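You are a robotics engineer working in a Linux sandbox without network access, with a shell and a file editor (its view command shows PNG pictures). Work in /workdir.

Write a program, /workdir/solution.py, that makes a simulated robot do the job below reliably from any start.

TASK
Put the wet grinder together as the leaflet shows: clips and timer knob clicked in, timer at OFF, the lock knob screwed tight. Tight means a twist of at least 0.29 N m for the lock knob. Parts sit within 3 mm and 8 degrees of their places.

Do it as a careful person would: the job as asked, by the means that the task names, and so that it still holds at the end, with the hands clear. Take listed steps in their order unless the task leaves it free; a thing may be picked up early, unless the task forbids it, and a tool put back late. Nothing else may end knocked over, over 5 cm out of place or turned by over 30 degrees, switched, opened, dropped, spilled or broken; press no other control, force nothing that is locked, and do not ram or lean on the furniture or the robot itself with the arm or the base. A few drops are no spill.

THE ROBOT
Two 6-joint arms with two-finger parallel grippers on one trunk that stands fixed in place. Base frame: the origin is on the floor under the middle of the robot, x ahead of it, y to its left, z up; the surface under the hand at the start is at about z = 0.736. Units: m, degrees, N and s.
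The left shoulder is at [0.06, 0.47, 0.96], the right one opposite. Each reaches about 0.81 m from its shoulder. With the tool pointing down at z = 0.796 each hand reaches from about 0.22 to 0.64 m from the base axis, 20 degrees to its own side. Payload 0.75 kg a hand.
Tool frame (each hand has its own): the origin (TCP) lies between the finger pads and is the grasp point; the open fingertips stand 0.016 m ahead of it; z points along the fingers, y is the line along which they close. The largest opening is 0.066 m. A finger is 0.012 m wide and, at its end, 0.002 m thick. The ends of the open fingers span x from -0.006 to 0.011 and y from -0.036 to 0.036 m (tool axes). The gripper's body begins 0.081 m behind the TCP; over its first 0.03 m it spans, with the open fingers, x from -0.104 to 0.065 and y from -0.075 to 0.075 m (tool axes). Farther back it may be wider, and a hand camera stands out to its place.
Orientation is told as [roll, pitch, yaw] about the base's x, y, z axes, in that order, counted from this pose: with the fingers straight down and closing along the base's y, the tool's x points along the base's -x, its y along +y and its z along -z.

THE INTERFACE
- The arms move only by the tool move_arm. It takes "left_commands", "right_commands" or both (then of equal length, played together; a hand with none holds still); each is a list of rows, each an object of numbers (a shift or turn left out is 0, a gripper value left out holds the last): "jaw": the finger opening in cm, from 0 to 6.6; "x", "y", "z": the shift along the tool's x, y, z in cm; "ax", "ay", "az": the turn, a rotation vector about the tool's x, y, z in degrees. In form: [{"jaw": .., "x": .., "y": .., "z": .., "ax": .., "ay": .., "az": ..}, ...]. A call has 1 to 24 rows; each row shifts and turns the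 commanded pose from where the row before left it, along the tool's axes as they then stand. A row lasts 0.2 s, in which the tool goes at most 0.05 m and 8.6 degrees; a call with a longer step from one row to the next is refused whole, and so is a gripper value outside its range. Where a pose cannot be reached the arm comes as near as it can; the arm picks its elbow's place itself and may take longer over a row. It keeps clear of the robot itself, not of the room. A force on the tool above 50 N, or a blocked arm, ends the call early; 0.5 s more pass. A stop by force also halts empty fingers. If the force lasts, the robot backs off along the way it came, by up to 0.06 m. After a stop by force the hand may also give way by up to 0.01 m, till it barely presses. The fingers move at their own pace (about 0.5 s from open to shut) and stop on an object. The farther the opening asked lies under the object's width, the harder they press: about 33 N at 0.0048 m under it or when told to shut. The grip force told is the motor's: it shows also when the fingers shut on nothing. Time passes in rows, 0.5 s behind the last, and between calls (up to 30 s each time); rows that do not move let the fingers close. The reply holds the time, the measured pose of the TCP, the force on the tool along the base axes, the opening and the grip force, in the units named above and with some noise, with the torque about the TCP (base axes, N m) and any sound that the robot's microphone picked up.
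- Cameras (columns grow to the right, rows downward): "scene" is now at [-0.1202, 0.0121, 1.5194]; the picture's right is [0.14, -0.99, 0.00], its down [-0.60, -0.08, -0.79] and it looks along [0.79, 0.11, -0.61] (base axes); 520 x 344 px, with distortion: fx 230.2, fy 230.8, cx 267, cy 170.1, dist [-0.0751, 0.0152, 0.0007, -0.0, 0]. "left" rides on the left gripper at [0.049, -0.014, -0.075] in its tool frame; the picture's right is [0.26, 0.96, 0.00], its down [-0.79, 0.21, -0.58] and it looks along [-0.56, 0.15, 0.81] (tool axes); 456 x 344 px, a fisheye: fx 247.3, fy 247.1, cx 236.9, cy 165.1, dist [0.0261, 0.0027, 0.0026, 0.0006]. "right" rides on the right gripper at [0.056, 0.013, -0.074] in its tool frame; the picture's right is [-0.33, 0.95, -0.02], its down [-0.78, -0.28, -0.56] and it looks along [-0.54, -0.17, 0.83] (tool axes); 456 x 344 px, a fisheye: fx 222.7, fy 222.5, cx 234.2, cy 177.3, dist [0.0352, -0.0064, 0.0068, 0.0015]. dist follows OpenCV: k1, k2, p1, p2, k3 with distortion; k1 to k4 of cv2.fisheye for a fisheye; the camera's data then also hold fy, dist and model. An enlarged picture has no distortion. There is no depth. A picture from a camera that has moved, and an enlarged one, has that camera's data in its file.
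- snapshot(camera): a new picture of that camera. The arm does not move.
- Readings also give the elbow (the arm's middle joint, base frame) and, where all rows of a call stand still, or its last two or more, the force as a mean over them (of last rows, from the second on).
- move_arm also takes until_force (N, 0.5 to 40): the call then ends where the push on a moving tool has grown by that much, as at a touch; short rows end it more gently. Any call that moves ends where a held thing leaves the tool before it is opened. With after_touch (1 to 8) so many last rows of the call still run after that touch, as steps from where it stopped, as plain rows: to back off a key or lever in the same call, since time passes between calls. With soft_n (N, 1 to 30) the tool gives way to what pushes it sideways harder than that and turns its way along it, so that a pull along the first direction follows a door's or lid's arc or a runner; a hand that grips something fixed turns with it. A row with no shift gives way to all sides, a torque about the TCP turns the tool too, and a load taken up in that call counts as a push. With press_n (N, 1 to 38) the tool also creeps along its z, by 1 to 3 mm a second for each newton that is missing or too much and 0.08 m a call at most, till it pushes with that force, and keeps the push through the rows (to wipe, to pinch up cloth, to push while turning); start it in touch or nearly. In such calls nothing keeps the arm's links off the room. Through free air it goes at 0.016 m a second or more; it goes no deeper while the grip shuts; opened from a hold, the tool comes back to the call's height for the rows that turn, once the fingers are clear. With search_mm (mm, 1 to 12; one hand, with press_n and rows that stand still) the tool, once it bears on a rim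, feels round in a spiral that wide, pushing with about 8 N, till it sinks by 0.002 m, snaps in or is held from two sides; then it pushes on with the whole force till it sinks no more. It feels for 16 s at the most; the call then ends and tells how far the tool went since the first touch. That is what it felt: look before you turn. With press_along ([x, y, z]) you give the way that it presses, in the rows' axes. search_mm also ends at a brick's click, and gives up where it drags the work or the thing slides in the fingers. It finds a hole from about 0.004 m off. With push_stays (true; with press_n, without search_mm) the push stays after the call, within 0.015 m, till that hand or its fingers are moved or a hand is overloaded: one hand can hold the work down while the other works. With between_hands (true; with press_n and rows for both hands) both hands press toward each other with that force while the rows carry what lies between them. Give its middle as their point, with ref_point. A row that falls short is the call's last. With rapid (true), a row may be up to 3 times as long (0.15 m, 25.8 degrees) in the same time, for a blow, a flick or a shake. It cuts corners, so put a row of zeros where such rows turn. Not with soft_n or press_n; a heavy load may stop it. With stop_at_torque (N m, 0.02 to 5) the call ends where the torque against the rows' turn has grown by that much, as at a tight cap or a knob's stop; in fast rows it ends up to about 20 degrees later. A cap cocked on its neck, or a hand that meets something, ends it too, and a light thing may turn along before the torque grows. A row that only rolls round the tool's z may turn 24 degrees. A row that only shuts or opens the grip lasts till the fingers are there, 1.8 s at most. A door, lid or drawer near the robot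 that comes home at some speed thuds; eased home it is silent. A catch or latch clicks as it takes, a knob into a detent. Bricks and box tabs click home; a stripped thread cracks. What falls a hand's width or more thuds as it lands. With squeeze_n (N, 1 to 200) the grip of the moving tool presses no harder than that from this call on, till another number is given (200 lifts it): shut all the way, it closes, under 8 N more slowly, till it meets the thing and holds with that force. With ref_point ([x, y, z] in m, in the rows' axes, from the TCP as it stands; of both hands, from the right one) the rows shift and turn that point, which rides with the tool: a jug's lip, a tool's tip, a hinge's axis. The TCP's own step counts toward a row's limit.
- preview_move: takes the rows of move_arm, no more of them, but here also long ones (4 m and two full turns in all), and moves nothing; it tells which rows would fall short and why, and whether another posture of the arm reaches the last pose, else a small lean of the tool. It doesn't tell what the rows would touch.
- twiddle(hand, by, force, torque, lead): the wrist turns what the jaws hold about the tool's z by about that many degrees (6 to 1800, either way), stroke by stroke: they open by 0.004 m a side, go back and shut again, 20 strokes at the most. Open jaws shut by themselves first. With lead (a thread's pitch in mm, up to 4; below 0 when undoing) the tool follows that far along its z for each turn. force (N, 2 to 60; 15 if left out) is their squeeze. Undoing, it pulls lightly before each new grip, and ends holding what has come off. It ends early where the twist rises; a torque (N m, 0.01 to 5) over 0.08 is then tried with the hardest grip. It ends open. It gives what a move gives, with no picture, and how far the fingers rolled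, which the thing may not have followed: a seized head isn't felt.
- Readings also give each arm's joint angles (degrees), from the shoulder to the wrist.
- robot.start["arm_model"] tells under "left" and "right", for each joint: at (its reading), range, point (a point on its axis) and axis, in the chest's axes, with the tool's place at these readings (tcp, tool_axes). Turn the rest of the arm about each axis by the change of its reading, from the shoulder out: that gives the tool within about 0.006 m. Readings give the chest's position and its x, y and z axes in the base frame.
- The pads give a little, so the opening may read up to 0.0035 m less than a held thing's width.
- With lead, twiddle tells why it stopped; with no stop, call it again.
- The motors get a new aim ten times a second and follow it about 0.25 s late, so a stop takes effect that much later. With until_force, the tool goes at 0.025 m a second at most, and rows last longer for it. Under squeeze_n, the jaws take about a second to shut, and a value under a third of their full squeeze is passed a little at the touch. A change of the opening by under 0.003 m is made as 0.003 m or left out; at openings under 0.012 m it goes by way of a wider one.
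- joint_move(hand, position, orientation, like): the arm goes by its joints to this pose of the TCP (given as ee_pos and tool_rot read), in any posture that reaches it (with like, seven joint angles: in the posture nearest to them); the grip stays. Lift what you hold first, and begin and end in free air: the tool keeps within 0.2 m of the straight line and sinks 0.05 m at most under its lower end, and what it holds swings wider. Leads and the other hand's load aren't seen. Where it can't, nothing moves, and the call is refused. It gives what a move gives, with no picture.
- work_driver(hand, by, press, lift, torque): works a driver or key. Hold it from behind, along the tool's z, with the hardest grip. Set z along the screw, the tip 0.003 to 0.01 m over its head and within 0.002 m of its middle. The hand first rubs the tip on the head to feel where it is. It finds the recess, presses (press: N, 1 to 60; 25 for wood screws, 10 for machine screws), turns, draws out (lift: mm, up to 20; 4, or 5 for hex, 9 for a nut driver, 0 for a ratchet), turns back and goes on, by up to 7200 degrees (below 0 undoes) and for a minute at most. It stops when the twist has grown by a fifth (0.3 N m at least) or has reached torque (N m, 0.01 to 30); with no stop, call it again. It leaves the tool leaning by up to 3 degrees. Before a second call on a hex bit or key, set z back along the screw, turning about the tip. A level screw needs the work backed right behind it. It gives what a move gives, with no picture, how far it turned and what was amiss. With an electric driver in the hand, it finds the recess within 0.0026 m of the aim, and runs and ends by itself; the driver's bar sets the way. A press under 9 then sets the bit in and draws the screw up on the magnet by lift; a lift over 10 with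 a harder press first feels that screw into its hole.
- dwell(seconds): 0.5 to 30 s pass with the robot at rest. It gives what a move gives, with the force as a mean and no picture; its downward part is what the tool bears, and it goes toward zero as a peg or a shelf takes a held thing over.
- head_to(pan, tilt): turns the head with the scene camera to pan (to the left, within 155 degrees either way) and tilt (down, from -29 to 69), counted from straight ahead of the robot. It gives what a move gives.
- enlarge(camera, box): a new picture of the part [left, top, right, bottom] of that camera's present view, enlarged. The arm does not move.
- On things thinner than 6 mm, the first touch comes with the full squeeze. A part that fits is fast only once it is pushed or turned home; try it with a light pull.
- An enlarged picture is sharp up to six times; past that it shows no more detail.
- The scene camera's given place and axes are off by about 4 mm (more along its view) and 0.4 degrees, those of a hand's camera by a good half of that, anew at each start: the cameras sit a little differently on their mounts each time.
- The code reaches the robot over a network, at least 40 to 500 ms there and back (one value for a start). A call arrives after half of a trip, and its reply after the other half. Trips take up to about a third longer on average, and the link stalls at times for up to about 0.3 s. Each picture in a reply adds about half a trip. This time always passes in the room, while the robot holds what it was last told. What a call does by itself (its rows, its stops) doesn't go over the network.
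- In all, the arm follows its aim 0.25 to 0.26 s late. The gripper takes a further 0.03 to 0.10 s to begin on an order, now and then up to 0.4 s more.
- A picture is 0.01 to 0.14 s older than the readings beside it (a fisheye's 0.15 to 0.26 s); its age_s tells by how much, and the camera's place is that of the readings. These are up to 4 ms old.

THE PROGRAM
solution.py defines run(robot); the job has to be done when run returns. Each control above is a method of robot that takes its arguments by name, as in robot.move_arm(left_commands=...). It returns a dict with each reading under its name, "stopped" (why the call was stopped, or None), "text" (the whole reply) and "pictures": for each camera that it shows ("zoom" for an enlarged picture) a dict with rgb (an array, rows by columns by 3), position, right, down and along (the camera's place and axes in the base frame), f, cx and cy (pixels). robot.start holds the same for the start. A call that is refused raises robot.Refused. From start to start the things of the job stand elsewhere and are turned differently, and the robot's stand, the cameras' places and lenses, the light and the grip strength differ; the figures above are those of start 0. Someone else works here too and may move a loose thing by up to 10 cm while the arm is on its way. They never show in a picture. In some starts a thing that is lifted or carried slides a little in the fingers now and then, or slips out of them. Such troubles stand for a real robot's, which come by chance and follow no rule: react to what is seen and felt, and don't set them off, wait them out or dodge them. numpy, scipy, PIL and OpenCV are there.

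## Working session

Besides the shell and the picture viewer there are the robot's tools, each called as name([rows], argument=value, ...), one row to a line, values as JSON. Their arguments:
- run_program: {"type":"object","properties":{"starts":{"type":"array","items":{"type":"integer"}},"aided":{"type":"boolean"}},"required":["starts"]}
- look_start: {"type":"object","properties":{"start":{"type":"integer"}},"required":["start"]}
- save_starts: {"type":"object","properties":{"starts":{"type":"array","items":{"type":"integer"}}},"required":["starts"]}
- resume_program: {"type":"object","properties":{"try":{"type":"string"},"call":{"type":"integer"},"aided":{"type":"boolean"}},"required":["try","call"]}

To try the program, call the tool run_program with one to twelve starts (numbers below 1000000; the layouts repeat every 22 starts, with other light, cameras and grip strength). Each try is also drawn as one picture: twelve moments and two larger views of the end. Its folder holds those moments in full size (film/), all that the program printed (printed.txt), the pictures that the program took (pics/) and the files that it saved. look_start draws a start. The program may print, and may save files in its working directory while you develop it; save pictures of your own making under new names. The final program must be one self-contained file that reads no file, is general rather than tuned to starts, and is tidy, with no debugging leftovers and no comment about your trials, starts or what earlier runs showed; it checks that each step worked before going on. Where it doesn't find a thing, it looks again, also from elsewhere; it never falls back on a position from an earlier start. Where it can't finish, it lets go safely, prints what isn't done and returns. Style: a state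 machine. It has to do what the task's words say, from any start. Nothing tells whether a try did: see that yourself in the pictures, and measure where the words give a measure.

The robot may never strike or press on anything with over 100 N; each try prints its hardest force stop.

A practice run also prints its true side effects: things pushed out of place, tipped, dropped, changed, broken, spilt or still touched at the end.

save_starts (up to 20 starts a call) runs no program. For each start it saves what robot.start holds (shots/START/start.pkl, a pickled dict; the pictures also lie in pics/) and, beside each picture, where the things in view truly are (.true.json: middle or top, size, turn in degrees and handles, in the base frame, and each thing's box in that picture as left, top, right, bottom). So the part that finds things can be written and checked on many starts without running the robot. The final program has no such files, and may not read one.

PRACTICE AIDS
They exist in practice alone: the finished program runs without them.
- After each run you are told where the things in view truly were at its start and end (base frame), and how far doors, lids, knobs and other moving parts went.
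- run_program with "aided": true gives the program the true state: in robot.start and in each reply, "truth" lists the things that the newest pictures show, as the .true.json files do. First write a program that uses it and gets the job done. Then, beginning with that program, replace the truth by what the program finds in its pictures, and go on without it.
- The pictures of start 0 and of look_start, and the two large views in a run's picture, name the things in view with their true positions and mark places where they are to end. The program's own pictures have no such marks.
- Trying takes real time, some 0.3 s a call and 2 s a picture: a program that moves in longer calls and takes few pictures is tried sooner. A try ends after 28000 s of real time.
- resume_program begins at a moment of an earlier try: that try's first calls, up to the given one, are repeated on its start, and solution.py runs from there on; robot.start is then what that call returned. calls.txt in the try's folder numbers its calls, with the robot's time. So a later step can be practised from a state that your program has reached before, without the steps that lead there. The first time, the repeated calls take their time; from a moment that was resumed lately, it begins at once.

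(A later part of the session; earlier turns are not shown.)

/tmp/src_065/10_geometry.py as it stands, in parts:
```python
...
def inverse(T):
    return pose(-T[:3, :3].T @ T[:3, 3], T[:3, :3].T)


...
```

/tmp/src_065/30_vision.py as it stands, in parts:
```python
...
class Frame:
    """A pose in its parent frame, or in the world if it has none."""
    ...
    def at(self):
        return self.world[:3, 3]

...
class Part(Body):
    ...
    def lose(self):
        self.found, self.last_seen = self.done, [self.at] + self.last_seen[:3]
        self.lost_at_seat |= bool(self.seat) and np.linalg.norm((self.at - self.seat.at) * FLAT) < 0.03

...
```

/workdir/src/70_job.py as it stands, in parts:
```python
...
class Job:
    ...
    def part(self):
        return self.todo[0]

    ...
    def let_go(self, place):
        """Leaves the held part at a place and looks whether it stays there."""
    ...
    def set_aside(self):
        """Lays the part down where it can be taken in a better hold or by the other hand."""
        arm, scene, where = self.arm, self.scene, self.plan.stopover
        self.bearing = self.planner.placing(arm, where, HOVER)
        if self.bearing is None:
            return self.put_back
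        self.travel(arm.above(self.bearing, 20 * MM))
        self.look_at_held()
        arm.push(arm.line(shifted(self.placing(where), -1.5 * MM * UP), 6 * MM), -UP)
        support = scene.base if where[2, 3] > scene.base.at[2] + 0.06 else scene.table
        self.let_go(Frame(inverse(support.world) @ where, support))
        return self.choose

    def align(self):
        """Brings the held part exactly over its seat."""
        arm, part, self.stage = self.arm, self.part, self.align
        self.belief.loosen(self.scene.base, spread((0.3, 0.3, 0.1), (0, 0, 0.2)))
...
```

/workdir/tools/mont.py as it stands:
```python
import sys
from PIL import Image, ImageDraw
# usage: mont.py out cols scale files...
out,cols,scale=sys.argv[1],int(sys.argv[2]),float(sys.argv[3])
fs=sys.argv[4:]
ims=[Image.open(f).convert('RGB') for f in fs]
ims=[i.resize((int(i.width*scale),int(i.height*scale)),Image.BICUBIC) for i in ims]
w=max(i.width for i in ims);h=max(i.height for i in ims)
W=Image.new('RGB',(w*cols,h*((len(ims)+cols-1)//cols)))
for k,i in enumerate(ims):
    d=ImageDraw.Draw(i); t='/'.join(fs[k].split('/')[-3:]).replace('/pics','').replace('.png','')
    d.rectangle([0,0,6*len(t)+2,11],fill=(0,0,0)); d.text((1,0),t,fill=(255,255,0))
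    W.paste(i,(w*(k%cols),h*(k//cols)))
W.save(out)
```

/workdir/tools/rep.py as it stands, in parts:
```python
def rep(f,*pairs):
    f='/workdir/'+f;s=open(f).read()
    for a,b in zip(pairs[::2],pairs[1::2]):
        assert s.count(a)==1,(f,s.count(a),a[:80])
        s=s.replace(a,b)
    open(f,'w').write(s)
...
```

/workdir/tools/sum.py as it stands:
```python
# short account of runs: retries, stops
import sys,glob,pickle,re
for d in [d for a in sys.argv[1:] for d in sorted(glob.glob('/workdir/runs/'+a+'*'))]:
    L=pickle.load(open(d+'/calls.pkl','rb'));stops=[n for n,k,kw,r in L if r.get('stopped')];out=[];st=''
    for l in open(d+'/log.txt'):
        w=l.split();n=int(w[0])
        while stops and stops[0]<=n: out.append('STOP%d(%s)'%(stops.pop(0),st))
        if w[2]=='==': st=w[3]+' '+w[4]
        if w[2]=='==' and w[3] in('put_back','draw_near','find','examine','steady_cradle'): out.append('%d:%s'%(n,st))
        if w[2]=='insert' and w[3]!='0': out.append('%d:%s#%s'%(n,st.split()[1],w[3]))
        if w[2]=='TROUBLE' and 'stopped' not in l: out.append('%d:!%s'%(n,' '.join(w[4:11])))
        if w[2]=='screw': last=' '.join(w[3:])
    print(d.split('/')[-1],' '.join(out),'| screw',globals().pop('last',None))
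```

```bash
cd /workdir && sed -n 322,402p src/70_job.py; ls runs | tail -20
```

```text
            base.T = shifted(base.T, moved / (1 + lost))
            self.belief.loosen(base, spread([4, 4, 0] + lost * np.abs(moved) / (3 * MM), (0, 0, 4)))
            self.look(base)
            note("pulled", arm.side, step / MM, moved / MM, extra, yaw_of(base.world) / DEG)
            shift = self.planner.base_shift(0.008)
            if shift is None or lost or k and np.linalg.norm(moved) < 3 * MM:
                return

    # states: one part after the other

    def choose(self):
        """Decides what the next part of the leaflet needs."""
        self.rounds, self.stage = self.rounds + 1, self.choose
        if not self.todo or self.rounds > 3 * PATIENCE or self.setbacks > PATIENCE:
            return self.finish
        part = self.part
        if not part.found:
            return self.find
        if part.seated() and self.presses < (5 if part.name == "clip" else 3):
            return {"clip": self.click, "timer knob": self.click, "lock knob": self.screw}.get(part.name, self.tick_off)
        if part.name == "sleeve" and abs(self.skew()) > 4 * DEG:
            self.spin = -self.skew()
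            return self.turn_cradle
        taken = [other.seat.T for other in self.scene.named(part.name) if other.done]
        plans = []
        for T in part.sized(part.kind.seats):
            if not any(np.allclose(T, other, atol=0.01) for other in taken):
                part.seat = Frame(T, self.scene.named(part.kind.on)[0])
                plans.append(self.planner.plan(part))
        self.plan = plan = min(plans, key=lambda plan: plan.cost)
        if plan.cost > 40 * (1 + self.setbacks):
            return self.examine
        part.seat, self.spin = plan.seat, plan.spin
        note("plan", part.name, plan.arm.side, plan.cost, 180 - tilt_of(plan.hand) / DEG, plan.stopover is not None, plan.spin / DEG)
        return self.turn_cradle if plan.spin else self.pick

    def look_round(self):
        """Looks from the head, with the hands out of the way, for all that is missing."""
        scene = self.scene
        self.use(None)
        scene.check_base()
        scene.search(scene.head, scene.overview(), scene.parts)
        return self.choose

    def find(self):
        """Looks for the missing part, first from the head and then from the hands."""
        scene, part = self.scene, self.part
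        self.look_round()
        for k, target in enumerate(scene.hiding_places(part)):
            if part.found:
                break
            self.use(self.nearer(target))
            turn = 40 * ((k + self.setbacks) % 3 - 1)
            steep = part.handled and scene.in_drum(target)
            if steep and self.peer(target, 0.25, turn / 2, 30, 150 * (-1) ** k) or self.peer(target, 0.32, turn, 10):
                view = scene.eyes[self.arm].whole()
                self.look(view=view)
                scene.search(scene.eyes[self.arm], view, [part])
        if not part.found:
            raise Trouble(f"the {part.name} is not to be seen")
        return self.choose

    def examine(self):
        """Takes closer looks at a part that seems to lie where no hand can take it well."""
        part = self.part
        self.use(self.nearer(part.at))
        seen = [self.scene.inspect(self.arm, part) for turn in (-40, 40) if self.peer(part.at, 0.22, turn, 15)]
        if self.setbacks % 2 or not all(seen):
            part.lose()
        raise Trouble(f"no good hold brings the {part.name} to its place")

    def turn_cradle(self):
        """Turns the cradle by its hub."""
        cradle = self.scene.cradle
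        plan = self.planner.stroke(cradle, self.spin, self.arm)
        note("stroke", plan.arm.side, self.spin / DEG, plan.spin / DEG, 180 - tilt_of(plan.hand) / DEG)
        self.close_on(plan)
        arm = self.arm
        before = arm.hand.world
        arm.push(self.swing(plan.over(0), plan.spin + np.sign(plan.spin) * DEG), 0)
        cradle.T = cradle.T @ pose(R=rot_z(yaw_of(arm.hand.world @ inverse(before))))
060_start46
060_start47
060_start52
060_start59
060_start64
061_start17
062_start17
063_start17
064_start17
065_start66
065_start67
065_start70
065_start71
065_start72
065_start73
066_start73
067_start73
068_start73
069_start73
070_start73
```

```bash
cd /workdir && d=$(ls -d runs/070* | head -1); echo $d; ls $d | head -5; f=$(find $d -name log.txt); awk '$1>=441' $f | grep -v ' look ' | cut -c1-170 | head -70
```

```text
runs/070_start73
calls.pkl
calls.txt
ck_383_find_wiper.pkl
ck_389_choose_wiper.pkl
ck_389_pick_wiper.pkl
441 832s == choose wiper cpu 46 mem 485
441 832s plan wiper left 0.405 10.0 False 0.0
441 832s == pick wiper cpu 48 mem 485
444 840s at grip [0.166, 0.048, 0.531]
445 841s width 18.3 19.3
446 842s == carry wiper cpu 49 mem 485
448 850s == align wiper cpu 50 mem 485
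449 850s align [2.7, -1.5, -43.1, 1.4, 1.3, 0.0] [0.687, -0.109, -0.719, 0.696, 0.444, -0.56]
452 853s align [-8.9, -7.8, -3.5, 15.4, -4.9, -0.1] [1.4, -0.1, -1.8, 0.8, 19.1, -0.8]
454 856s == put_back wiper cpu 52 mem 485
454 856s == set_aside wiper cpu 52 mem 485
463 870s == choose wiper cpu 55 mem 485
463 870s plan wiper left 0.429 10.0 False 0.0
463 870s == pick wiper cpu 58 mem 485
468 883s at grip [-0.7, -0.1, -1.0]
469 884s width 18.3 19.3
470 885s == carry wiper cpu 59 mem 485
472 892s == align wiper cpu 60 mem 485
473 892s align [1.8, 2.3, -56.7, 3.6, 1.0, 0.5] [0.3, -0.0, -1.4, -0.3, 1.3, -0.3]
476 896s align [-8.2, -3.2, -0.8, 17.3, -5.0, -2.3] [3.2, -0.2, -2.5, 0.7, 22.3, -1.9]
478 899s align [-6.6, -3.4, -5.1, 0.9, 0.7, -1.0] [3.4, -0.1, -2.9, 0.9, 22.7, -1.4]
481 903s align [-5.9, -6.1, -11.7, 0.8, 0.7, 0.7] [1.3, -0.2, -4.1, 0.9, 23.5, -0.4]
487 915s == insert wiper cpu 64 mem 485
489 918s insert 0 [-1.8, 1.0, 5.6] [7.6, -4.6, 20.4]
490 919s == align wiper cpu 64 mem 485
491 919s == put_back wiper cpu 66 mem 485
491 919s == set_aside wiper cpu 66 mem 485
499 938s == choose wiper cpu 68 mem 485
499 938s plan wiper left 0.206 9.7 False 0.0
499 938s == pick wiper cpu 71 mem 485
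506 956s at grip [0.1, -0.2, -1.0]
507 956s width 18.3 19.3
508 958s == carry wiper cpu 72 mem 485
```

```bash
cd /workdir && d=runs/070_start73; ls $d/v4[45]*.jpg $d/v47*.jpg | tr '\n' ' '; python tools/mont.py /tmp/m.png 2 1 $d/v449.jpg $d/v452.jpg $d/v473.jpg $d/v476.jpg
```

```text
runs/070_start73/v441.jpg runs/070_start73/v443.jpg runs/070_start73/v449.jpg runs/070_start73/v452.jpg runs/070_start73/v454.jpg runs/070_start73/v458.jpg runs/070_start73/v473.jpg runs/070_start73/v476.jpg runs/070_start73/v478.jpg 
```

View /tmp/m.png

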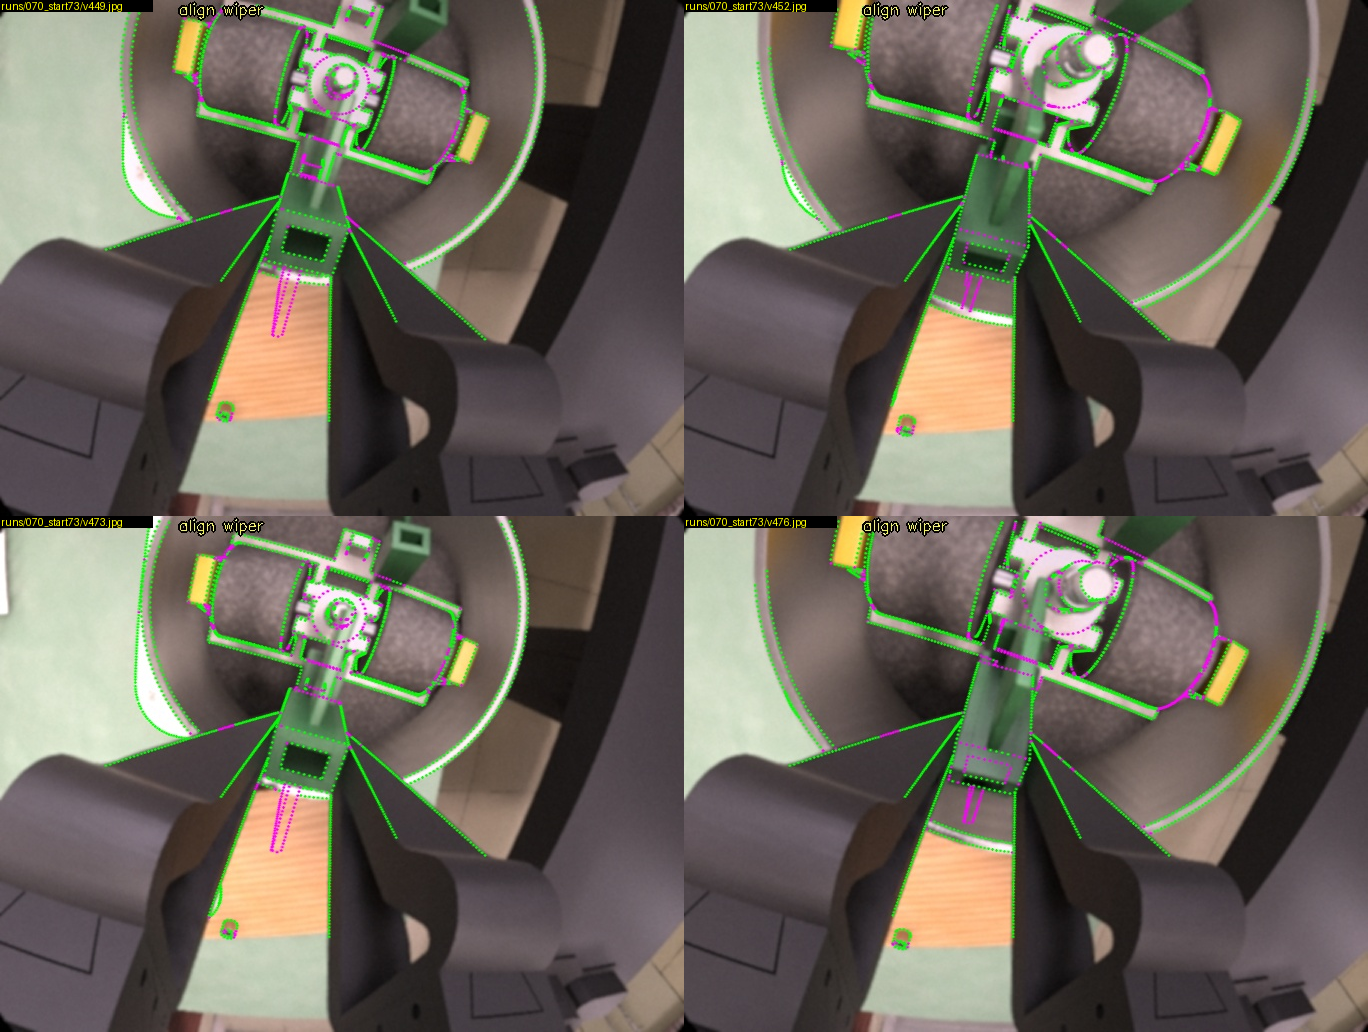

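```bash
cd /workdir && cat src/50_scene.py
```

```text
# ---------------------------------------------------------------- finding things

CELL = 4 * MM
GRID = np.stack(np.meshgrid(np.arange(0.18, 0.92, CELL), np.arange(-0.64, 0.64, CELL), 0.0, indexing="ij"), -1)[:, :, 0]
CUBE = np.array([(x, y, z) for x in (-1, 1) for y in (-1, 1) for z in (-1, 1)])


class Palette:
    """Sorts colours by their log ratios of red and of blue to green."""
    NAMES = ("wood", "table", "grey", "yellow", "red", "blue", "green")

    def __init__(self):
        self.centres = np.array([(0.23, -0.45), (-0.16, -0.16), (0.03, -0.08), (0.27, -1.15), (0.85, -0.25),
                                 (-0.42, 0.38), (-0.46, -0.55)])
        self.widths = np.array([(0.07, 0.1), (0.06, 0.08), (0.06, 0.08), (0.1, 0.3), (0.25, 0.3), (0.2, 0.2), (0.15, 0.15)])
        self.wood_light = 165.0

    def classify(self, rgb):
        tone = np.log(rgb + 5)
        hue = tone[..., [0, 2]] - tone[..., 1:2]
        odds = np.exp(-0.5 * (((hue[..., None, :] - self.centres) / self.widths) ** 2).sum(-1)) / self.widths.prod(1)
        return hue, odds / (odds.sum(-1, keepdims=True) + 1e-9)

    def adapt(self, rgb):
        """Takes on the light and the colour cast of a picture of the table."""
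        rgb = rgb[rgb.max(-1) > 70]
        for _ in range(3):
            hue, shares = self.classify(rgb)
            for k in range(3):
                self.centres[k] = np.average(hue, axis=0, weights=shares[:, k] + 1e-9)
        self.wood_light = np.average(rgb.max(-1), weights=shares[:, 0] + 1e-9)

    def share(self, colour, rgb):
        shares = self.classify(rgb)[1]
        low, high = {"dark": (-1, 0.55), "grey": (0.2, 1.1), "white": (0.62, 9)}.get(colour, (None, None))
        if low is None:
            return shares[..., self.NAMES.index(colour)]
        light = rgb.max(-1) / self.wood_light
        return shares[..., 2] * np.clip(0.5 + 4 * np.minimum(light - low, high - light), 0, 1)


class Eye:
    """A camera that takes whole and enlarged pictures."""

    def __init__(self, robot, name, camera):
        self.robot, self.name, self.camera = robot, name, camera
        self.lens = View(robot.start["pictures"][name], camera)
        self.palette = Palette()

    def whole(self):
        return View(self.robot.snapshot(camera=self.name)["pictures"][self.name], self.camera)

    def zoom(self, points):
        uv = self.lens.project(points)
        low = np.clip(uv.min(0), 0, self.lens.size - 30)
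        high = np.clip(uv.max(0), low + 30, self.lens.size)
        reply = self.robot.enlarge(camera=self.name, box=np.r_[low, high].tolist())
        return View(reply["pictures"]["zoom"], self.camera)

    def close_up(self, point, radius):
        return self.zoom(point + radius * (CUBE * [1, 1, 0]) @ self.camera.world[:3, :3].T)


class Scene:
    """Where the table, the boards and the parts are."""

    def __init__(self, robot, belief, arms):
        self.robot, self.belief, self.arms = robot, belief, arms
        self.parts = [Part(kind) for kind in catalogue() for _ in range(max(1, len(kind.seats)))]
        self.base, self.drum, self.cradle = (self.named(name)[0] for name in ("base", "drum", "cradle"))
        self.table = Body(Shape(box(100, 1200, -900, 900, -200, 0, drawn=False)))
        belief.put(self.table, None, pose((0, 0, 0.74)), spread((0, 0, 8), 0))
        self.deck = Body(DECK)
        self.boards = []
        self.helper = None  # the arm that holds the work down while the other works
        self.sides = {arm: self.table.at + (0.57, arm.sign * 0.29, 0) for arm in arms}
        self.front = None  # the table's near edge, as a line that gives x for y
        self.palette = Palette()
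        self.head = Eye(robot, "scene", Frame())
        self.eyes = {arm: Eye(robot, arm.side, arm.camera) for arm in arms}

    def named(self, name):
        return [part for part in self.parts if part.name == name]

    def known(self, *without):
        return [part for part in self.parts if part.found and part not in without]

    def screens(self):
        """All that can stand in the way of a look."""
        return self.known() + [body for arm in self.arms for body in arm.fingers]

    def obstacles(self, *without):
        hand = [self.helper.palm, *self.helper.fingers] if self.helper else []
        return self.known(*without) + self.boards + [self.table, self.deck] + hand

    def in_drum(self, point):
        return self.drum.done and np.linalg.norm((point - self.drum.at) * FLAT) < 0.09

    def supports(self, part):
        """What the part can lie on, from the table up, each with its height."""
        tops = [(self.table, 0)] + [(board, BOARD) for board in self.boards]
        tops += [(body, TOPS[body.name]) for body in self.known(part) if body.name in TOPS]
        return sorted(((body, body.point(top * MM * UP)[2]) for body, top in tops), key=lambda support: support[1])

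    def ground(self, points, part=None, brink=3 * MM):
        """The points let down onto what is under them, or onto a board whose edge is nearer than the brink."""
        points = np.array(points, float)
        for body, height in self.supports(part):
            margin = brink if body in self.boards else 3 * MM
            points[body.distance(points * FLAT + (height - 4 * MM) * UP, margin + MM) < margin, 2] = height
        return points

    def grounded(self, part, T, eye):
        """A pose moved along the line of sight onto the highest support that is then under it."""
        middle, bottom = apply(T, part.shape.middle), apply(T, part.cloud())[:, 2].min()
        for _, height in self.supports(part)[::-1]:
            shift = (middle - eye) * (height - bottom) / (middle - eye)[2]
            if abs(self.ground([middle + shift], part, min(part.shape.half[:2].min(), 0.02))[0, 2] - height) < MM:
                break
        return shifted(T, shift)

    # the table and the boards

    def overview(self):
        return self.head.zoom(GRID[[0, -1]][:, [0, 160, -1]].reshape(-1, 3) + (self.table.at[2] + 0.02) * UP)

    def survey(self):
        self.robot.head_to(pan=0, tilt=47)
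        told = camera_pose(self.robot.snapshot(camera="scene")["pictures"]["scene"])
        self.belief.put(self.head.camera, None, told, spread(5, 0.4))
        wide = self.overview()
        self.palette.adapt(sample(wide.rgb, wide.project(self.ground(GRID[30:140, 40:-40]))))
        self.map_table(wide)
        self.search(self.head, wide, self.parts)
        self.map_table(wide)

    def map_table(self, view):
        level = GRID + self.table.at[2] * UP
        rgb = sample(view.rgb, view.project(level))
        green = self.palette.share("table", rgb) > 0.5
        green &= rgb[..., 1] > 0.62 * np.median(rgb[green, 1])
        green = cv2.morphologyEx(green.astype(np.uint8), cv2.MORPH_OPEN, np.ones((2, 7)))
        self.table_area = cv2.fillConvexPoly(0 * green, cv2.convexHull(cv2.findNonZero(green)), 1) > 0
        y, x = GRID[0, 60:-60, 1], GRID[self.table_area.argmax(0)[60:-60], 0, 0]
        self.front = np.polyfit(y, x, 1)

        wood = self.palette.share("wood", sample(view.rgb, view.project(level + BOARD * MM * UP))) > 0.5
        wood[wood] = view.unhidden(level[wood] + BOARD * MM * UP, [self.base] * self.base.found)
        wood = cv2.morphologyEx((wood & self.table_area).astype(np.uint8), cv2.MORPH_OPEN, np.ones((3, 3)))
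        _, patches = cv2.connectedComponents(wood)
        wood &= np.bincount(patches.ravel())[patches] > 24
        self.boards = []
        for side in (-1, 1):
            cells = GRID[(wood > 0) & (side * (GRID[..., 1] - self.corridor(wood)) > 0)]
            if len(cells) > 300:
                corners = cv2.boxPoints(cv2.minAreaRect(np.float32(cells[:, :2] / MM)))
                shape = Shape(Block([(x, y, z) for x, y in corners for z in (-100, BOARD)], drawn=False))
                self.boards.append(Body(shape, parent=self.table))

    @staticmethod
    def corridor(wood):
        """The y that parts the wood into a left and a right board."""
        y, split = GRID[wood > 0, 1], 0.0
        for _ in range(5):
            if y.min() < split < y.max():
                split = (np.percentile(y[y < split], 90) + np.percentile(y[y > split], 10)) / 2
        return split

    # parts

    def unexplained(self, part, view):
        """The ground's cells, and those in front of which is something unknown and not much larger than the part."""
        ground = self.ground(GRID, part) + 3 * MM * UP
        rgb = sample(view.rgb, view.project(ground))
        strange = self.palette.share("wood", rgb) + self.palette.share("table", rgb) < 0.7
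        strange[strange] = view.unhidden(ground[strange], self.screens())
        low = ground[..., 2] < self.table.at[2] + 0.015
        if part.shape.reach < 0.12:
            large = cv2.blur(np.float32(strange & low), (20, 20)) > 0.85
            strange &= cv2.dilate(np.uint8(large), np.ones((23, 23))) == 0
        return ground, strange & self.table_area & (part.handled | low)

    def candidates(self, part, view):
        """Spots of the ground, best first, over which a patch has the part's colour and size."""
        ground, strange = self.unexplained(part, view)
        share = self.palette.share(part.kind.colour, sample(view.rgb, view.project(ground))) * strange
        width = np.sqrt(part.shape.half[0] * part.shape.half[1]) / CELL
        patch = cv2.GaussianBlur(share, (0, 0), 0.6 * width) - 0.8 * cv2.GaussianBlur(share, (0, 0), 1.5 * width)
        peaks = (patch == cv2.dilate(patch, np.ones((5, 5)))) & (patch > max(0.03, 0.2 * patch.max()))
        spots = ground[peaks][np.argsort(-patch[peaks])[:5]] - 3 * MM * UP
        sight = view.camera.at - spots
        return spots + sight * [1, 1, 0] / sight[:, 2:] * min(part.shape.half.min(), BASE_TOP * MM)

    def guesses(self, part, view, spot):
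        """Poses near a spot, best first, in which the part's outline meets edges."""
        pixel, reach, scored = view.pixel_size(spot), part.shape.reach, []
        blur = float(np.clip(round(0.03 * reach / pixel), 1, 5))
        leans = [np.eye(3)] + [turn(angle * DEG) for turn in (rot_x, rot_y) for angle in (-16, 16) if self.in_drum(spot)]
        for rest in [lean @ rest for lean in leans for rest in part.kind.rests]:
            for yaw in np.arange(0, part.kind.period(rest), 6 if reach > 0.08 else 12):
                part.T = part.resting(spot, rot_z(yaw * DEG) @ rest)
                _, uv, normals = view.outline(part, self.known(), 2 * blur + 1)
                if len(uv) > 10:
                    shift, score = view.best_shift(uv, normals, int((8 * MM + 0.4 * reach) / pixel), blur)
                    moved = view.project(part.middle + np.diag([MM, MM, 0]))
                    by = np.linalg.solve((moved[:2] - moved[2]).T / MM, shift)
                    scored.append((score, shifted(part.T, np.r_[by, 0])))
        best = []
        for score, T in sorted(scored, key=lambda entry: -entry[0]):
            if all(np.linalg.norm(difference(T, other)[3:]) > 40 * DEG for other in best):
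                best.append(T)
        return [self.grounded(part, T, view.camera.at) for T in best[:2 + len(leans)]]

    def try_pose(self, part, view, T):
        """Fits the part from a pose on the ground; gives how well edges and colour bear it out."""
        radius = part.shape.half[:2].min() * 0.8 if part.last_seen and part.shape.reach < 0.08 else 6 * MM
        around = self.ground(apply(T, part.shape.middle) + radius * CUBE, part)[:, 2]
        uneven = np.ptp(around) > MM or self.in_drum(T[:3, 3])
        rise = 6 if uneven else 1.5 if part.name == "stone" else 0.4
        tilt = 10 if uneven and part.last_seen else 0.3
        self.belief.put(part, self.table, inverse(self.table.T) @ T, spread((20, 20, rise), (tilt, tilt, 15)))
        match, = self.belief.fit([(view, part)], self.screens(), (9, 6, 4, 3, 2)[2 * (part.shape.reach < 0.08):])
        fitting = min(self.tinted(part, view) / part.kind.tint, self.apart(part, view) / 0.4)
        hidden = len(view.outline(part)[0]) - match.count
        if part is self.base and not self.stub_shows(view):
            fitting = min(fitting, 0.6)
        refuted = sum(np.linalg.norm(point - part.at) < 6 * MM for point in part.last_seen)
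        inside = any(other.distance(part.middle[None], MM)[0] < -2 * MM for other in self.known(part))
        return match.score * match.count / (match.count + 4 + 0.3 * hidden) * min(1.0, fitting) * 0.85 ** refuted * (not inside)

    def tinted(self, part, view, *also):
        """The share of the part that shows in its colour."""
        rgb = view.colours(part, self.screens())
        return sum(self.palette.share(colour, rgb).sum() for colour in (part.kind.colour, *also)) / (len(rgb) + 1)

    def stub_shows(self, view):
        """Whether the base has its dark timer stub where its pose would put it."""
        inner, outer = (np.median(sample(view.rgb, view.project(self.base.point(MM * (STUB + r * Round.spokes(1, 0.3))))))
                        for r in (4.5, 11))
        return inner < 0.7 * outer

    def apart(self, part, view):
        """The share of the ground around a part that shows bare, as it does not around a picture of the part."""
        ring = self.ground(part.middle + (part.shape.reach + 4 * MM) * Round.spokes(1, 0.15), part)
        ring = ring[view.unhidden(ring + MM * UP, self.screens() + [part])]
        rgb = sample(view.rgb, view.project(ring))
        bare = self.palette.share("wood", rgb) + self.palette.share("table", rgb)
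        return np.maximum(bare, ring[:, 2] > self.table.at[2] + 0.02).sum() / (len(ring) + 0.1)

    def trial(self, part, view, T):
        """The score and the pose that a fit from a pose would give."""
        memory = self.belief.remember()
        result = self.try_pose(part, view, T), view, part.world
        self.belief.recall(memory)
        return result

    @staticmethod
    def rivals(part, view, T):
        """Turned or shifted poses that are easily mistaken for a given one."""
        angles = [a for a in (-12, 12, 90, 180, 270) if abs(a) < part.kind.period(np.eye(3))]
        pivots = [apply(T, part.shape.middle), T[:3, 3]][:1 + (np.linalg.norm(part.shape.middle[:2]) > MM)]
        aside = 0.1 * part.shape.reach * unit((T[:3, 3] - view.camera.at) * FLAT)
        return [about(pivot, rot_z(a * DEG)) @ T for pivot in pivots for a in angles] + [shifted(T, s * aside) for s in (-1, 1)]

    def search(self, eye, wide, wanted):
        """Looks for those of the wanted parts that are missing."""
        ground = self.ground(GRID[self.table_area][::3])
        self.palette = eye.palette = Palette()
        self.palette.adapt(sample(wide.rgb, wide.project(ground[wide.shows(wide.project(ground))])))
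        views = []
        for part in sorted((p for p in wanted if not p.found), key=lambda p: -p.shape.reach):
            part.found = bool(part.lost_at_seat and self.in_seat(part, eye) or self.on_ground(part, eye, wide, views))

    def on_ground(self, part, eye, wide, views):
        """Whether a missing part shows lying somewhere. The close-ups that this takes are added to the views."""
        best, reach = (0, None, None), part.shape.reach
        for spot in self.candidates(part, wide):
            middle = spot + part.shape.half[2] * UP
            radius = max(1.15 * reach, reach + 0.02, 0.15 * np.linalg.norm(middle - eye.camera.at))
            view = next((v for v, r in views if r < 1.4 * radius
                         and v.shows(v.project(middle), 1.1 * reach / v.pixel_size(middle))), None)
            if view is None:
                view = eye.close_up(middle, radius)
                views.append((view, radius))
            part.parent, part.scale = None, self.belief.scale
            best = max([best] + [self.trial(part, view, T) for T in self.guesses(part, view, spot)], key=first)
            if best[0] > 0.55:
                break
        before = 0.25
        while best[0] > before + 0.03:
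            before, view, T = best
            best = max([best] + [self.trial(part, view, rival) for rival in self.rivals(part, view, T)], key=first)
        score, view, T = best
        if score > 0.44:
            self.try_pose(part, view, self.grounded(part, T, view.camera.at))
            self.read_mark(part, view)
        return score > 0.44

    def in_seat(self, part, eye):
        """Whether a part shows in its seat."""
        memory, self.palette = self.belief.remember(), eye.palette
        self.belief.put(part, part.seat.parent, part.seat.T, spread((2, 2, 3), 3))
        if eye.lens.shows(eye.lens.project(part.middle)):
            view = eye.close_up(part.middle, part.shape.reach + 0.04)
            match = self.belief.observe(view, [part], self.screens(), []).get(part)
            note("in seat", part.name, match and match.score, self.tinted(part, view), self.bared(part, view))
            if match and match.score > 0.4 and self.tinted(part, view) > part.kind.tint and self.bared(part, view) < 0.34:
                return True
        self.belief.recall(memory)
        return False

    def bared(self, part, view):
        """How clearly the edges show that the part should hide."""
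        others, scores = [body for body in self.screens() if body is not part], []
        for body in self.known(part):
            points, uv, normals = view.outline(body, others)
            scores += list(view.agreement(uv, normals)[part.hides(body.point(points), view.camera.at)]) if len(uv) else []
        return sum(scores) / (len(scores) + 30)

    def hiding_places(self, part):
        """Where the hands should look for a part that the head does not see."""
        top = self.base.point(BASE_TOP * MM * UP)
        places = part.last_seen[-1:] + part.last_seen[:-1][:1]
        for arm, side in self.sides.items():
            places += [top + (x, arm.sign * 0.06, 0) for x in (0.06, -0.06)] + [side + (x, 0, 0) for x in (0.15, -0.1)]
        return self.ground(places)

    def read_mark(self, part, view):
        """Turns the timer knob round if its white mark shows on the other half of its fin."""
        if part.name == "timer knob":
            points = part.point(np.array([(s * x, y, 24.6) for s in (1, -1) for y in (-1.5, 0, 1.5) for x in range(5, 12)]) * MM)
            if view.unhidden(points, self.screens()).all() and unit(part.local(view.camera.at))[2] > 0.4:
                ahead, behind = sample(view.rgb, view.project(points))[:, 1].reshape(2, 3, -1).mean(2).max(1)
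                if behind > 1.3 * ahead:
                    part.T = part.T @ pose(R=rot_z(np.pi))

    # looking from a hand

    def calibrate_camera(self, arm):
        """Finds how the camera sits on its hand from where it shows the fingers."""
        view = self.eyes[arm].lens
        start = self.belief.sweep(view, arm.fingers, arm.fingers)
        self.belief.fit([(view, finger) for finger in arm.fingers], arm.fingers, (6, 4, 3, 2, 1.5), start)

    def look(self, arm, lead=(), view=None):
        """Updates the belief from a picture of a hand's camera; gives the parts that are not where they were expected."""
        view, self.palette = view or self.eyes[arm].whole(), self.eyes[arm].palette
        groups = [[part for part in lead if (part is arm.held) == held] for held in (False, True)]
        amiss = self.amiss(view, self.belief.observe(view, self.known(), self.screens(), groups))
        for part in set(lead) - set(amiss):
            self.read_mark(part, view)
        return amiss

    def inspect(self, arm, part, *beside):
        """Looks at a part that may have been nudged or lie tilted; tells whether it is there."""
        view, memory, results = self.eyes[arm].whole(), self.belief.remember(), []
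        for handicap, doubt in ((0, spread((1, 1, 0.2), (0.2, 0.2, 2))), (0.15, spread((5, 5, 3), (12, 12, 8)))):
            self.belief.recall(memory)
            self.belief.loosen(part, doubt)
            there = (self.base if part.done else part) not in self.look(arm, [part, *beside], view)
            score = Match(view, part, self.screens(), 1).score - handicap
            results.append((there and (score > 0.35 or not handicap), score, self.belief.remember()))
            if part.done or score > 0.6:
                break
        there, _, memory = max(results, key=lambda result: result[:2])
        self.belief.recall(memory)
        return there

    def amiss(self, view, matches):
        built = {part: match.count * (match.score - SEEN) for part, match in matches.items() if part.done and part.name != "stone"}
        turned = self.cradle in built and matches[self.cradle].count * (matches[self.cradle].score - 0.42) < -25
        amiss = [self.base] * int(sum(built.values()) < -8 or turned)
        colourless = [part for part in self.named("clip") if part in matches and self.tinted(part, view, "wood") < 0.45]
        return amiss + [part for part, match in matches.items() if not part.done and (match.score < SEEN or part in colourless)]

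    def check_base(self):
        """Looks whether the base has moved, and finds it again if it has."""
        view = self.head.close_up(self.base.middle, 0.3)
        built, memory, fits = [part for part in self.parts if part.done], self.belief.remember(), []
        for shift, turn in ((0.5, 0.3), (15, 4), (45, 10)):
            self.belief.recall(memory)
            self.belief.loosen(self.base, spread((shift, shift, 0), (0, 0, turn)))
            matches = self.belief.observe(view, built, self.screens(), [])
            fits.append((sum(match.count * match.score for match in matches.values()) - shift, self.belief.remember()))
            if self.base in matches and matches[self.base].score > 0.7:
                break
        self.belief.recall(max(fits, key=first)[1])
        if self.cradle in matches:
            self.check_cradle(view)

    def check_cradle(self, view):
        """Finds how far the cradle is turned on the shaft."""
        cradle, screens = self.cradle, self.screens() + [arm.palm for arm in self.arms]
        start, fits = cradle.T, [(0.25, cradle.T)]
        for angle in range(-90, 90, 3):
            cradle.T = start @ pose(R=rot_z(angle * DEG))
            _, uv, normals = view.outline(cradle, screens)
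            fits.append((view.agreement(uv, normals, 1).sum() / (len(uv) + 20) + 0.05 * (angle == 0), cradle.T))
        cradle.T = max(fits, key=first)[1]
        self.belief.loosen(cradle, spread(0, (0, 0, 3 * (cradle.T is not start))))
```

```bash
cd /workdir && grep -n "def lose" -A8 src/*.py && PYTHONPATH=tools python - <<'E'
from rep import rep
rep('src/70_job.py','''        support = scene.base if where[2, 3] > scene.base.at[2] + 0.06 else scene.table
        self.let_go(Frame(inverse(support.world) @ where, support))
        return self.choose
''','''        support = scene.base if where[2, 3] > scene.base.at[2] + 0.06 else scene.table
        mistaken = self.stage == self.put_back and self.rounds > 2
        self.let_go(Frame(inverse(support.world) @ where, support))
        if mistaken and self.part.found:
            self.part.lose()
        return self.choose
''')
E
echo 'STOP=lambda s,p:False' > /tmp/x.py; python tools/build.py dev/hook.py dev/dbg.py /tmp/x.py; cat /tmp/y.py
```

```text
src/30_vision.py:80:    def lose(self):
src/30_vision.py-81-        self.found, self.last_seen = self.done, [self.at] + self.last_seen[:3]
src/30_vision.py-82-        self.lost_at_seat |= bool(self.seat) and np.linalg.norm((self.at - self.seat.at) * FLAT) < 0.03
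src/30_vision.py-83-
src/30_vision.py-84-    def offset(self, place):
src/30_vision.py-85-        """The twist that takes a place to the part, in the axes of the place's parent."""
src/30_vision.py-86-        T = self.seen_from(place.parent) @ self.sized(self.kind.alike)
src/30_vision.py-87-        return difference(T[(T[:, :3, :3] * place.T[:3, :3]).sum((1, 2)).argmax()], place.T)
src/30_vision.py-88-
2826 lines
RESUME='/workdir/runs/065_start73/ck_383_find_wiper.pkl'
STOP=lambda s,p:p=='sleeve' or PX.n>560
STOP=lambda s,p:p=='sleeve' or PX.n>500
_t=Scene.trial
def _trial(s,part,view,T):
    r=_t(s,part,view,T)
    if r[0]>.35: note('   trial',r[0],apply(r[2],part.shape.middle)/MM,tilt_of(r[2])/DEG,yaw_of(r[2])/DEG)
    return r
Scene.trial=_trial
```

run_program(starts=[75,76,77,78,79,80])

```text
start 75: the program ran to its end; ended at 1032 s after 485 calls; force stops 0; side effects: none; picture: runs/071_start75/film.png
truly, at the start (base frame, m): grinder motor base middle [0.464, -0.025, 0.851], turned -105.0 degrees; drive coupling middle [0.319, -0.24, 0.756], turned 156.0 degrees; grinder drum middle [0.374, 0.299, 0.795], turned -61.0 degrees; seal collar middle [0.306, -0.312, 0.755], turned 138.0 degrees; roller cradle middle [0.594, -0.287, 0.783], turned 132.0 degrees; roller stone middle [0.47, -0.258, 0.778], turned 94.0 degrees; batter wiper middle [0.614, -0.399, 0.772], turned 120.0 degrees; roller stone middle [0.475, -0.333, 0.779], turned 80.0 degrees; batter wiper middle [0.425, -0.375, 0.772], turned 2.0 degrees; pressure sleeve middle [0.509, 0.346, 0.76], turned -59.0 degrees; thrust washer middle [0.301, -0.396, 0.755], turned -64.0 degrees; drum cover middle [0.64, 0.259, 0.763], turned -22.0 degrees; axle clip middle [0.368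, -0.277, 0.762], turned 25.0 degrees; axle clip middle [0.404, -0.306, 0.762], turned 40.0 degrees; lock knob middle [0.331, -0.439, 0.765], turned 145.0 degrees; timer knob middle [0.365, -0.399, 0.763], turned -122.0 degrees
truly, at the end (base frame, m): grinder motor base middle [0.395, -0.016, 0.851], turned -104.0 degrees; grinder drum middle [0.415, -0.022, 0.881], turned -52.0 degrees; seal collar middle [0.416, -0.022, 0.89], turned -129.0 degrees; roller cradle middle [0.416, -0.022, 0.89], turned 76.0 degrees; roller stone middle [0.428, 0.023, 0.878], turned -105.0 degrees; batter wiper middle [0.355, -0.006, 0.887], turned 75.0 degrees; roller stone middle [0.405, -0.068, 0.878], turned 75.0 degrees; batter wiper middle [0.478, -0.037, 0.887], turned -104.0 degrees; pressure sleeve middle [0.416, -0.022, 0.932], turned -63.0 degrees; thrust washer middle [0.416, -0.022, 0.946], turned 41.0 degrees; drum cover middle [0.416, -0.022, 0.933], turned -50.0 degrees; axle clip middle [0.435, 0.051, 0.897], turned -108.0 degrees; axle clip middle [0.398, -0.094, 0.897], turned 76.0 degrees; lock knob middle [0.416, -0.022, 0.965], turned -124.0 degrees; timer knob middle [0.28, -0.055, 0.839], turned -104.0 degrees; parts board middle [0.475, -0.347, 0.747], turned -86.0 degrees
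The grinder is put together.
left: []

start 76: the program ran to its end; ended at 1251 s after 517 calls; force stops 0; side effects: none; picture: runs/071_start76/film.png
truly, at the start (base frame, m): grinder motor base middle [0.532, -0.067, 0.852], turned -90.0 degrees; drive coupling middle [0.289, -0.261, 0.758], turned -79.0 degrees; grinder drum middle [0.417, 0.165, 0.796], turned -160.0 degrees; seal collar middle [0.399, -0.34, 0.757], turned -58.0 degrees; roller cradle middle [0.587, -0.307, 0.784], turned -89.0 degrees; roller stone middle [0.476, -0.287, 0.78], turned 92.0 degrees; batter wiper middle [0.575, -0.447, 0.773], turned -107.0 degrees; roller stone middle [0.48, -0.366, 0.78], turned 87.0 degrees; batter wiper middle [0.453, -0.462, 0.773], turned -15.0 degrees; pressure sleeve middle [0.542, 0.299, 0.761], turned -18.0 degrees; thrust washer middle [0.336, -0.428, 0.756], turned 48.0 degrees; drum cover middle [0.742, 0.2, 0.764], turned 23.0 degrees; axle clip middle [0.419, -0.266, 0.757], turned 96.0 degrees; axle clip middle [0.312, -0.387, 0.757], turned 136.0 degrees; lock knob middle [0.28, -0.474, 0.756], turned 120.0 degrees; timer knob middle [0.382, -0.433, 0.764], turned 40.0 degrees
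truly, at the end (base frame, m): grinder motor base middle [0.364, -0.053, 0.852], turned -92.0 degrees; grinder drum middle [0.385, -0.054, 0.882], turned -154.0 degrees; seal collar middle [0.386, -0.054, 0.891], turned -59.0 degrees; roller cradle middle [0.386, -0.054, 0.891], turned -93.0 degrees; roller stone middle [0.388, -0.009, 0.879], turned -93.0 degrees; batter wiper middle [0.449, -0.056, 0.888], turned -92.0 degrees; roller stone middle [0.384, -0.1, 0.879], turned 87.0 degrees; batter wiper middle [0.322, -0.051, 0.888], turned 87.0 degrees; pressure sleeve middle [0.385, -0.054, 0.933], turned -29.0 degrees; thrust washer middle [0.385, -0.054, 0.947], turned 135.0 degrees; drum cover middle [0.386, -0.054, 0.933], turned 11.0 degrees; axle clip middle [0.39, 0.021, 0.898], turned -89.0 degrees; axle clip middle [0.382, -0.128, 0.898], turned 85.0 degrees; lock knob middle [0.385, -0.054, 0.966], turned 158.0 degrees; timer knob middle [0.26, -0.115, 0.84], turned -90.0 degrees; parts board middle [0.48, -0.389, 0.749], turned -88.0 degrees
the lock knob does not find the thread
The grinder is put together.
left: []

start 77: the program ran to its end; ended at 1159 s after 582 calls; force stops 0; side effects: none; picture: runs/071_start77/film.png
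truly, at the start (base frame, m): grinder motor base middle [0.596, -0.011, 0.853], turned -83.0 degrees; drive coupling middle [0.359, -0.193, 0.76], turned 165.0 degrees; grinder drum middle [0.48, 0.319, 0.799], turned -44.0 degrees; seal collar middle [0.349, -0.269, 0.759], turned 68.0 degrees; roller cradle middle [0.651, -0.256, 0.786], turned -149.0 degrees; roller stone middle [0.519, -0.213, 0.782], turned 90.0 degrees; batter wiper middle [0.603, -0.367, 0.776], turned -175.0 degrees; roller stone middle [0.519, -0.306, 0.782], turned 90.0 degrees; batter wiper middle [0.516, -0.383, 0.776], turned -80.0 degrees; thrust washer middle [0.374, -0.339, 0.759], turned -29.0 degrees; drum cover middle [0.725, 0.28, 0.767], turned -136.0 degrees; axle clip middle [0.45, -0.187, 0.759], turned 94.0 degrees; axle clip middle [0.416, -0.228, 0.759], turned 102.0 degrees; lock knob middle [0.354, -0.398, 0.768], turned -10.0 degrees; timer knob middle [0.431, -0.374, 0.766], turned 67.0 degrees; parts board middle [0.518, -0.302, 0.752], turned -90.0 degrees
truly, at the end (base frame, m): grinder motor base middle [0.436, -0.021, 0.853], turned -81.0 degrees; grinder drum middle [0.457, -0.018, 0.882], turned -127.0 degrees; seal collar middle [0.457, -0.018, 0.89], turned 161.0 degrees; roller cradle middle [0.457, -0.018, 0.89], turned 100.0 degrees; roller stone middle [0.465, -0.064, 0.878], turned -80.0 degrees; batter wiper middle [0.396, -0.028, 0.887], turned 99.0 degrees; roller stone middle [0.45, 0.027, 0.878], turned -80.0 degrees; batter wiper middle [0.518, -0.007, 0.887], turned -78.0 degrees; pressure sleeve middle [0.457, -0.018, 0.931], turned 37.0 degrees; thrust washer middle [0.457, -0.018, 0.945], turned -60.0 degrees; drum cover middle [0.456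, -0.017, 0.932], turned -174.0 degrees; axle clip middle [0.445, 0.054, 0.897], turned -79.0 degrees; axle clip middle [0.47, -0.09, 0.897], turned 100.0 degrees; lock knob middle [0.457, -0.018, 0.963], turned -101.0 degrees; timer knob middle [0.349, -0.1, 0.84], turned -81.0 degrees; parts board middle [0.518, -0.302, 0.752], turned -90.0 degrees
The grinder is put together.
left: []

start 78: the program ran to its end; ended at 1261 s after 554 calls; force stops 0; side effects: none; picture: runs/071_start78/film.png
truly, at the start (base frame, m): grinder motor base middle [0.495, 0.005, 0.855], turned -84.0 degrees; drive coupling middle [0.404, -0.21, 0.761], turned 39.0 degrees; grinder drum middle [0.457, 0.293, 0.801], turned 75.0 degrees; seal collar middle [0.341, -0.32, 0.76], turned 55.0 degrees; roller cradle middle [0.62, -0.214, 0.787], turned 85.0 degrees; roller stone middle [0.506, -0.198, 0.783], turned 96.0 degrees; batter wiper middle [0.605, -0.364, 0.777], turned 126.0 degrees; roller stone middle [0.517, -0.304, 0.783], turned 96.0 degrees; batter wiper middle [0.534, -0.389, 0.777], turned -166.0 degrees; thrust washer middle [0.345, -0.363, 0.76], turned 150.0 degrees; drum cover middle [0.733, 0.316, 0.767], turned 42.0 degrees; axle clip middle [0.451, -0.266, 0.76], turned 9.0 degrees; axle clip middle [0.403, -0.275, 0.76], turned 146.0 degrees; lock knob middle [0.39, -0.394, 0.77], turned 152.0 degrees; timer knob middle [0.459, -0.402, 0.768], turned 122.0 degrees; parts board middle [0.517, -0.298, 0.752], turned -84.0 degrees
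truly, at the end (base frame, m): grinder motor base middle [0.411, -0.006, 0.855], turned -85.0 degrees; grinder drum middle [0.433, -0.004, 0.884], turned 51.0 degrees; seal collar middle [0.432, -0.004, 0.893], turned 18.0 degrees; roller cradle middle [0.433, -0.004, 0.892], turned 94.0 degrees; roller stone middle [0.43, 0.042, 0.881], turned 93.0 degrees; batter wiper middle [0.495, -0.001, 0.889], turned -88.0 degrees; roller stone middle [0.435, -0.05, 0.881], turned 94.0 degrees; batter wiper middle [0.37, -0.009, 0.889], turned 96.0 degrees; pressure sleeve middle [0.432, -0.005, 0.934], turned -75.0 degrees; thrust washer middle [0.432, -0.004, 0.948], turned -12.0 degrees; drum cover middle [0.432, -0.004, 0.935], turned -1.0 degrees; axle clip middle [0.438, -0.078, 0.899], turned 94.0 degrees; axle clip middle [0.427, 0.069, 0.899], turned -85.0 degrees; lock knob middle [0.432, -0.004, 0.966], turned 70.0 degrees; timer knob middle [0.317, -0.079, 0.842], turned -84.0 degrees; parts board middle [0.517, -0.298, 0.752], turned -84.0 degrees
the timer knob is not where it was
The grinder is put together.
left: []

start 79: the program ran to its end; ended at 1201 s after 646 calls; force stops 0; side effects: none; picture: runs/071_start79/film.png
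truly, at the start (base frame, m): grinder motor base middle [0.513, -0.013, 0.857], turned 84.0 degrees; drive coupling middle [0.365, -0.192, 0.763], turned 116.0 degrees; grinder drum middle [0.37, 0.324, 0.802], turned 8.0 degrees; seal collar middle [0.474, -0.402, 0.762], turned -3.0 degrees; roller cradle middle [0.643, -0.262, 0.789], turned 54.0 degrees; roller stone middle [0.517, -0.218, 0.785], turned 88.0 degrees; batter wiper middle [0.625, -0.384, 0.778], turned -178.0 degrees; roller stone middle [0.514, -0.328, 0.785], turned 80.0 degrees; batter wiper middle [0.536, -0.394, 0.778], turned -137.0 degrees; pressure sleeve middle [0.56, 0.352, 0.767], turned 65.0 degrees; thrust washer middle [0.377, -0.308, 0.761], turned -108.0 degrees; drum cover middle [0.68, 0.264, 0.77], turned -109.0 degrees; axle clip middle [0.451, -0.227, 0.762], turned -119.0 degrees; axle clip middle [0.455, -0.281, 0.762], turned 116.0 degrees; lock knob middle [0.293, -0.371, 0.762], turned 75.0 degrees; timer knob middle [0.428, -0.351, 0.769], turned -34.0 degrees
truly, at the end (base frame, m): grinder motor base middle [0.42, -0.034, 0.857], turned 87.0 degrees; grinder drum middle [0.399, -0.033, 0.887], turned -59.0 degrees; seal collar middle [0.398, -0.033, 0.895], turned 30.0 degrees; roller cradle middle [0.398, -0.033, 0.895], turned 90.0 degrees; roller stone middle [0.398, 0.01, 0.883], turned 90.0 degrees; batter wiper middle [0.335, -0.033, 0.892], turned 90.0 degrees; roller stone middle [0.398, -0.079, 0.883], turned -90.0 degrees; batter wiper middle [0.461, -0.033, 0.892], turned -89.0 degrees; pressure sleeve middle [0.398, -0.032, 0.937], turned 1.0 degrees; thrust washer middle [0.398, -0.033, 0.951], turned -42.0 degrees; drum cover middle [0.399,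 -0.034, 0.937], turned -142.0 degrees; axle clip middle [0.399, 0.041, 0.902], turned -90.0 degrees; axle clip middle [0.398, -0.107, 0.902], turned 89.0 degrees; lock knob middle [0.399, -0.033, 0.969], turned -107.0 degrees; timer knob middle [0.523, 0.025, 0.845], turned 89.0 degrees; parts board middle [0.515, -0.318, 0.754], turned -92.0 degrees
the sleeve is not where it was
the sleeve is not where it was
The grinder is put together.
left: []

start 80: the program ran to its end; ended at 1174 s after 567 calls; force stops 0; side effects: none; picture: runs/071_start80/film.png
truly, at the start (base frame, m): grinder motor base middle [0.557, 0.007, 0.849], turned 96.0 degrees; drive coupling middle [0.432, -0.193, 0.755], turned -83.0 degrees; grinder drum middle [0.466, 0.245, 0.794], turned 131.0 degrees; seal collar middle [0.421, -0.262, 0.754], turned -108.0 degrees; roller cradle middle [0.69, -0.247, 0.781], turned 79.0 degrees; roller stone middle [0.572, -0.22, 0.777], turned -88.0 degrees; batter wiper middle [0.702, -0.395, 0.77], turned -10.0 degrees; roller stone middle [0.578, -0.31, 0.778], turned 80.0 degrees; batter wiper middle [0.587, -0.414, 0.77], turned -4.0 degrees; pressure sleeve middle [0.574, 0.382, 0.759], turned 86.0 degrees; thrust washer middle [0.412, -0.362, 0.753], turned 128.0 degrees; drum cover middle [0.696, 0.29, 0.762], turned 122.0 degrees; axle clip middle [0.512, -0.215, 0.754], turned -53.0 degrees; axle clip middle [0.481, -0.305, 0.761], turned 69.0 degrees; lock knob middle [0.375, -0.416, 0.753], turned -67.0 degrees; timer knob middle [0.495, -0.388, 0.761], turned 117.0 degrees
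truly, at the end (base frame, m): grinder motor base middle [0.455, -0.009, 0.849], turned 104.0 degrees; grinder drum middle [0.434, -0.014, 0.879], turned 113.0 degrees; seal collar middle [0.435, -0.014, 0.888], turned -31.0 degrees; roller cradle middle [0.435, -0.015, 0.887], turned -76.0 degrees; roller stone middle [0.423, 0.031, 0.875], turned 103.0 degrees; batter wiper middle [0.373, -0.029, 0.884], turned 104.0 degrees; roller stone middle [0.446, -0.059, 0.875], turned 104.0 degrees; batter wiper middle [0.496, 0.0, 0.884], turned -77.0 degrees; pressure sleeve middle [0.434, -0.015, 0.929], turned 58.0 degrees; thrust washer middle [0.434, -0.015, 0.943], turned -139.0 degrees; drum cover middle [0.434, -0.014, 0.93], turned 78.0 degrees; axle clip middle [0.417, 0.058, 0.894], turned -77.0 degrees; axle clip middle [0.452, -0.087, 0.894], turned 104.0 degrees; lock knob middle [0.434, -0.015, 0.962], turned -28.0 degrees; timer knob middle [0.538, 0.078, 0.836], turned 103.0 degrees
the coupling is not where it was
the left arm was stopped: stopped in row 12 (left hand): the arm was blocked; the commanded pose is now the measured one
the cradle is not where it was
The grinder is put together.
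left: []
```

```bash
cd /workdir && python tools/sum.py 071 | cut -c1-260
```

```text
071_start75  | screw -40.0 0.74 0.23 30.4 -0.268
071_start76 252:find clip 362:!lock knob does not find the thread 465:draw_near cover | screw -75.0 0.6 0.17 28.6 -0.719
071_start77  | screw -40.0 0.9 0.29 39.5 -0.089
071_start78 521:!timer knob is not where it was 525:find timer | screw -40.0 0.9 0.33 39.5 -0.004
071_start79 226:steady_cradle clip 234:steady_cradle clip 318:steady_cradle clip 326:steady_cradle clip 392:!sleeve is not where it was 397:find sleeve 404:!sleeve is not where it was 408:find sleeve | screw -40.0 0.46 0.27 190.9 0.17
071_start80 51:!coupling is not where it was 55:find coupling STOP93(align drum) 328:!cradle is not where it was | screw -40.0 0.86 0.24 39.5 -0.097
```

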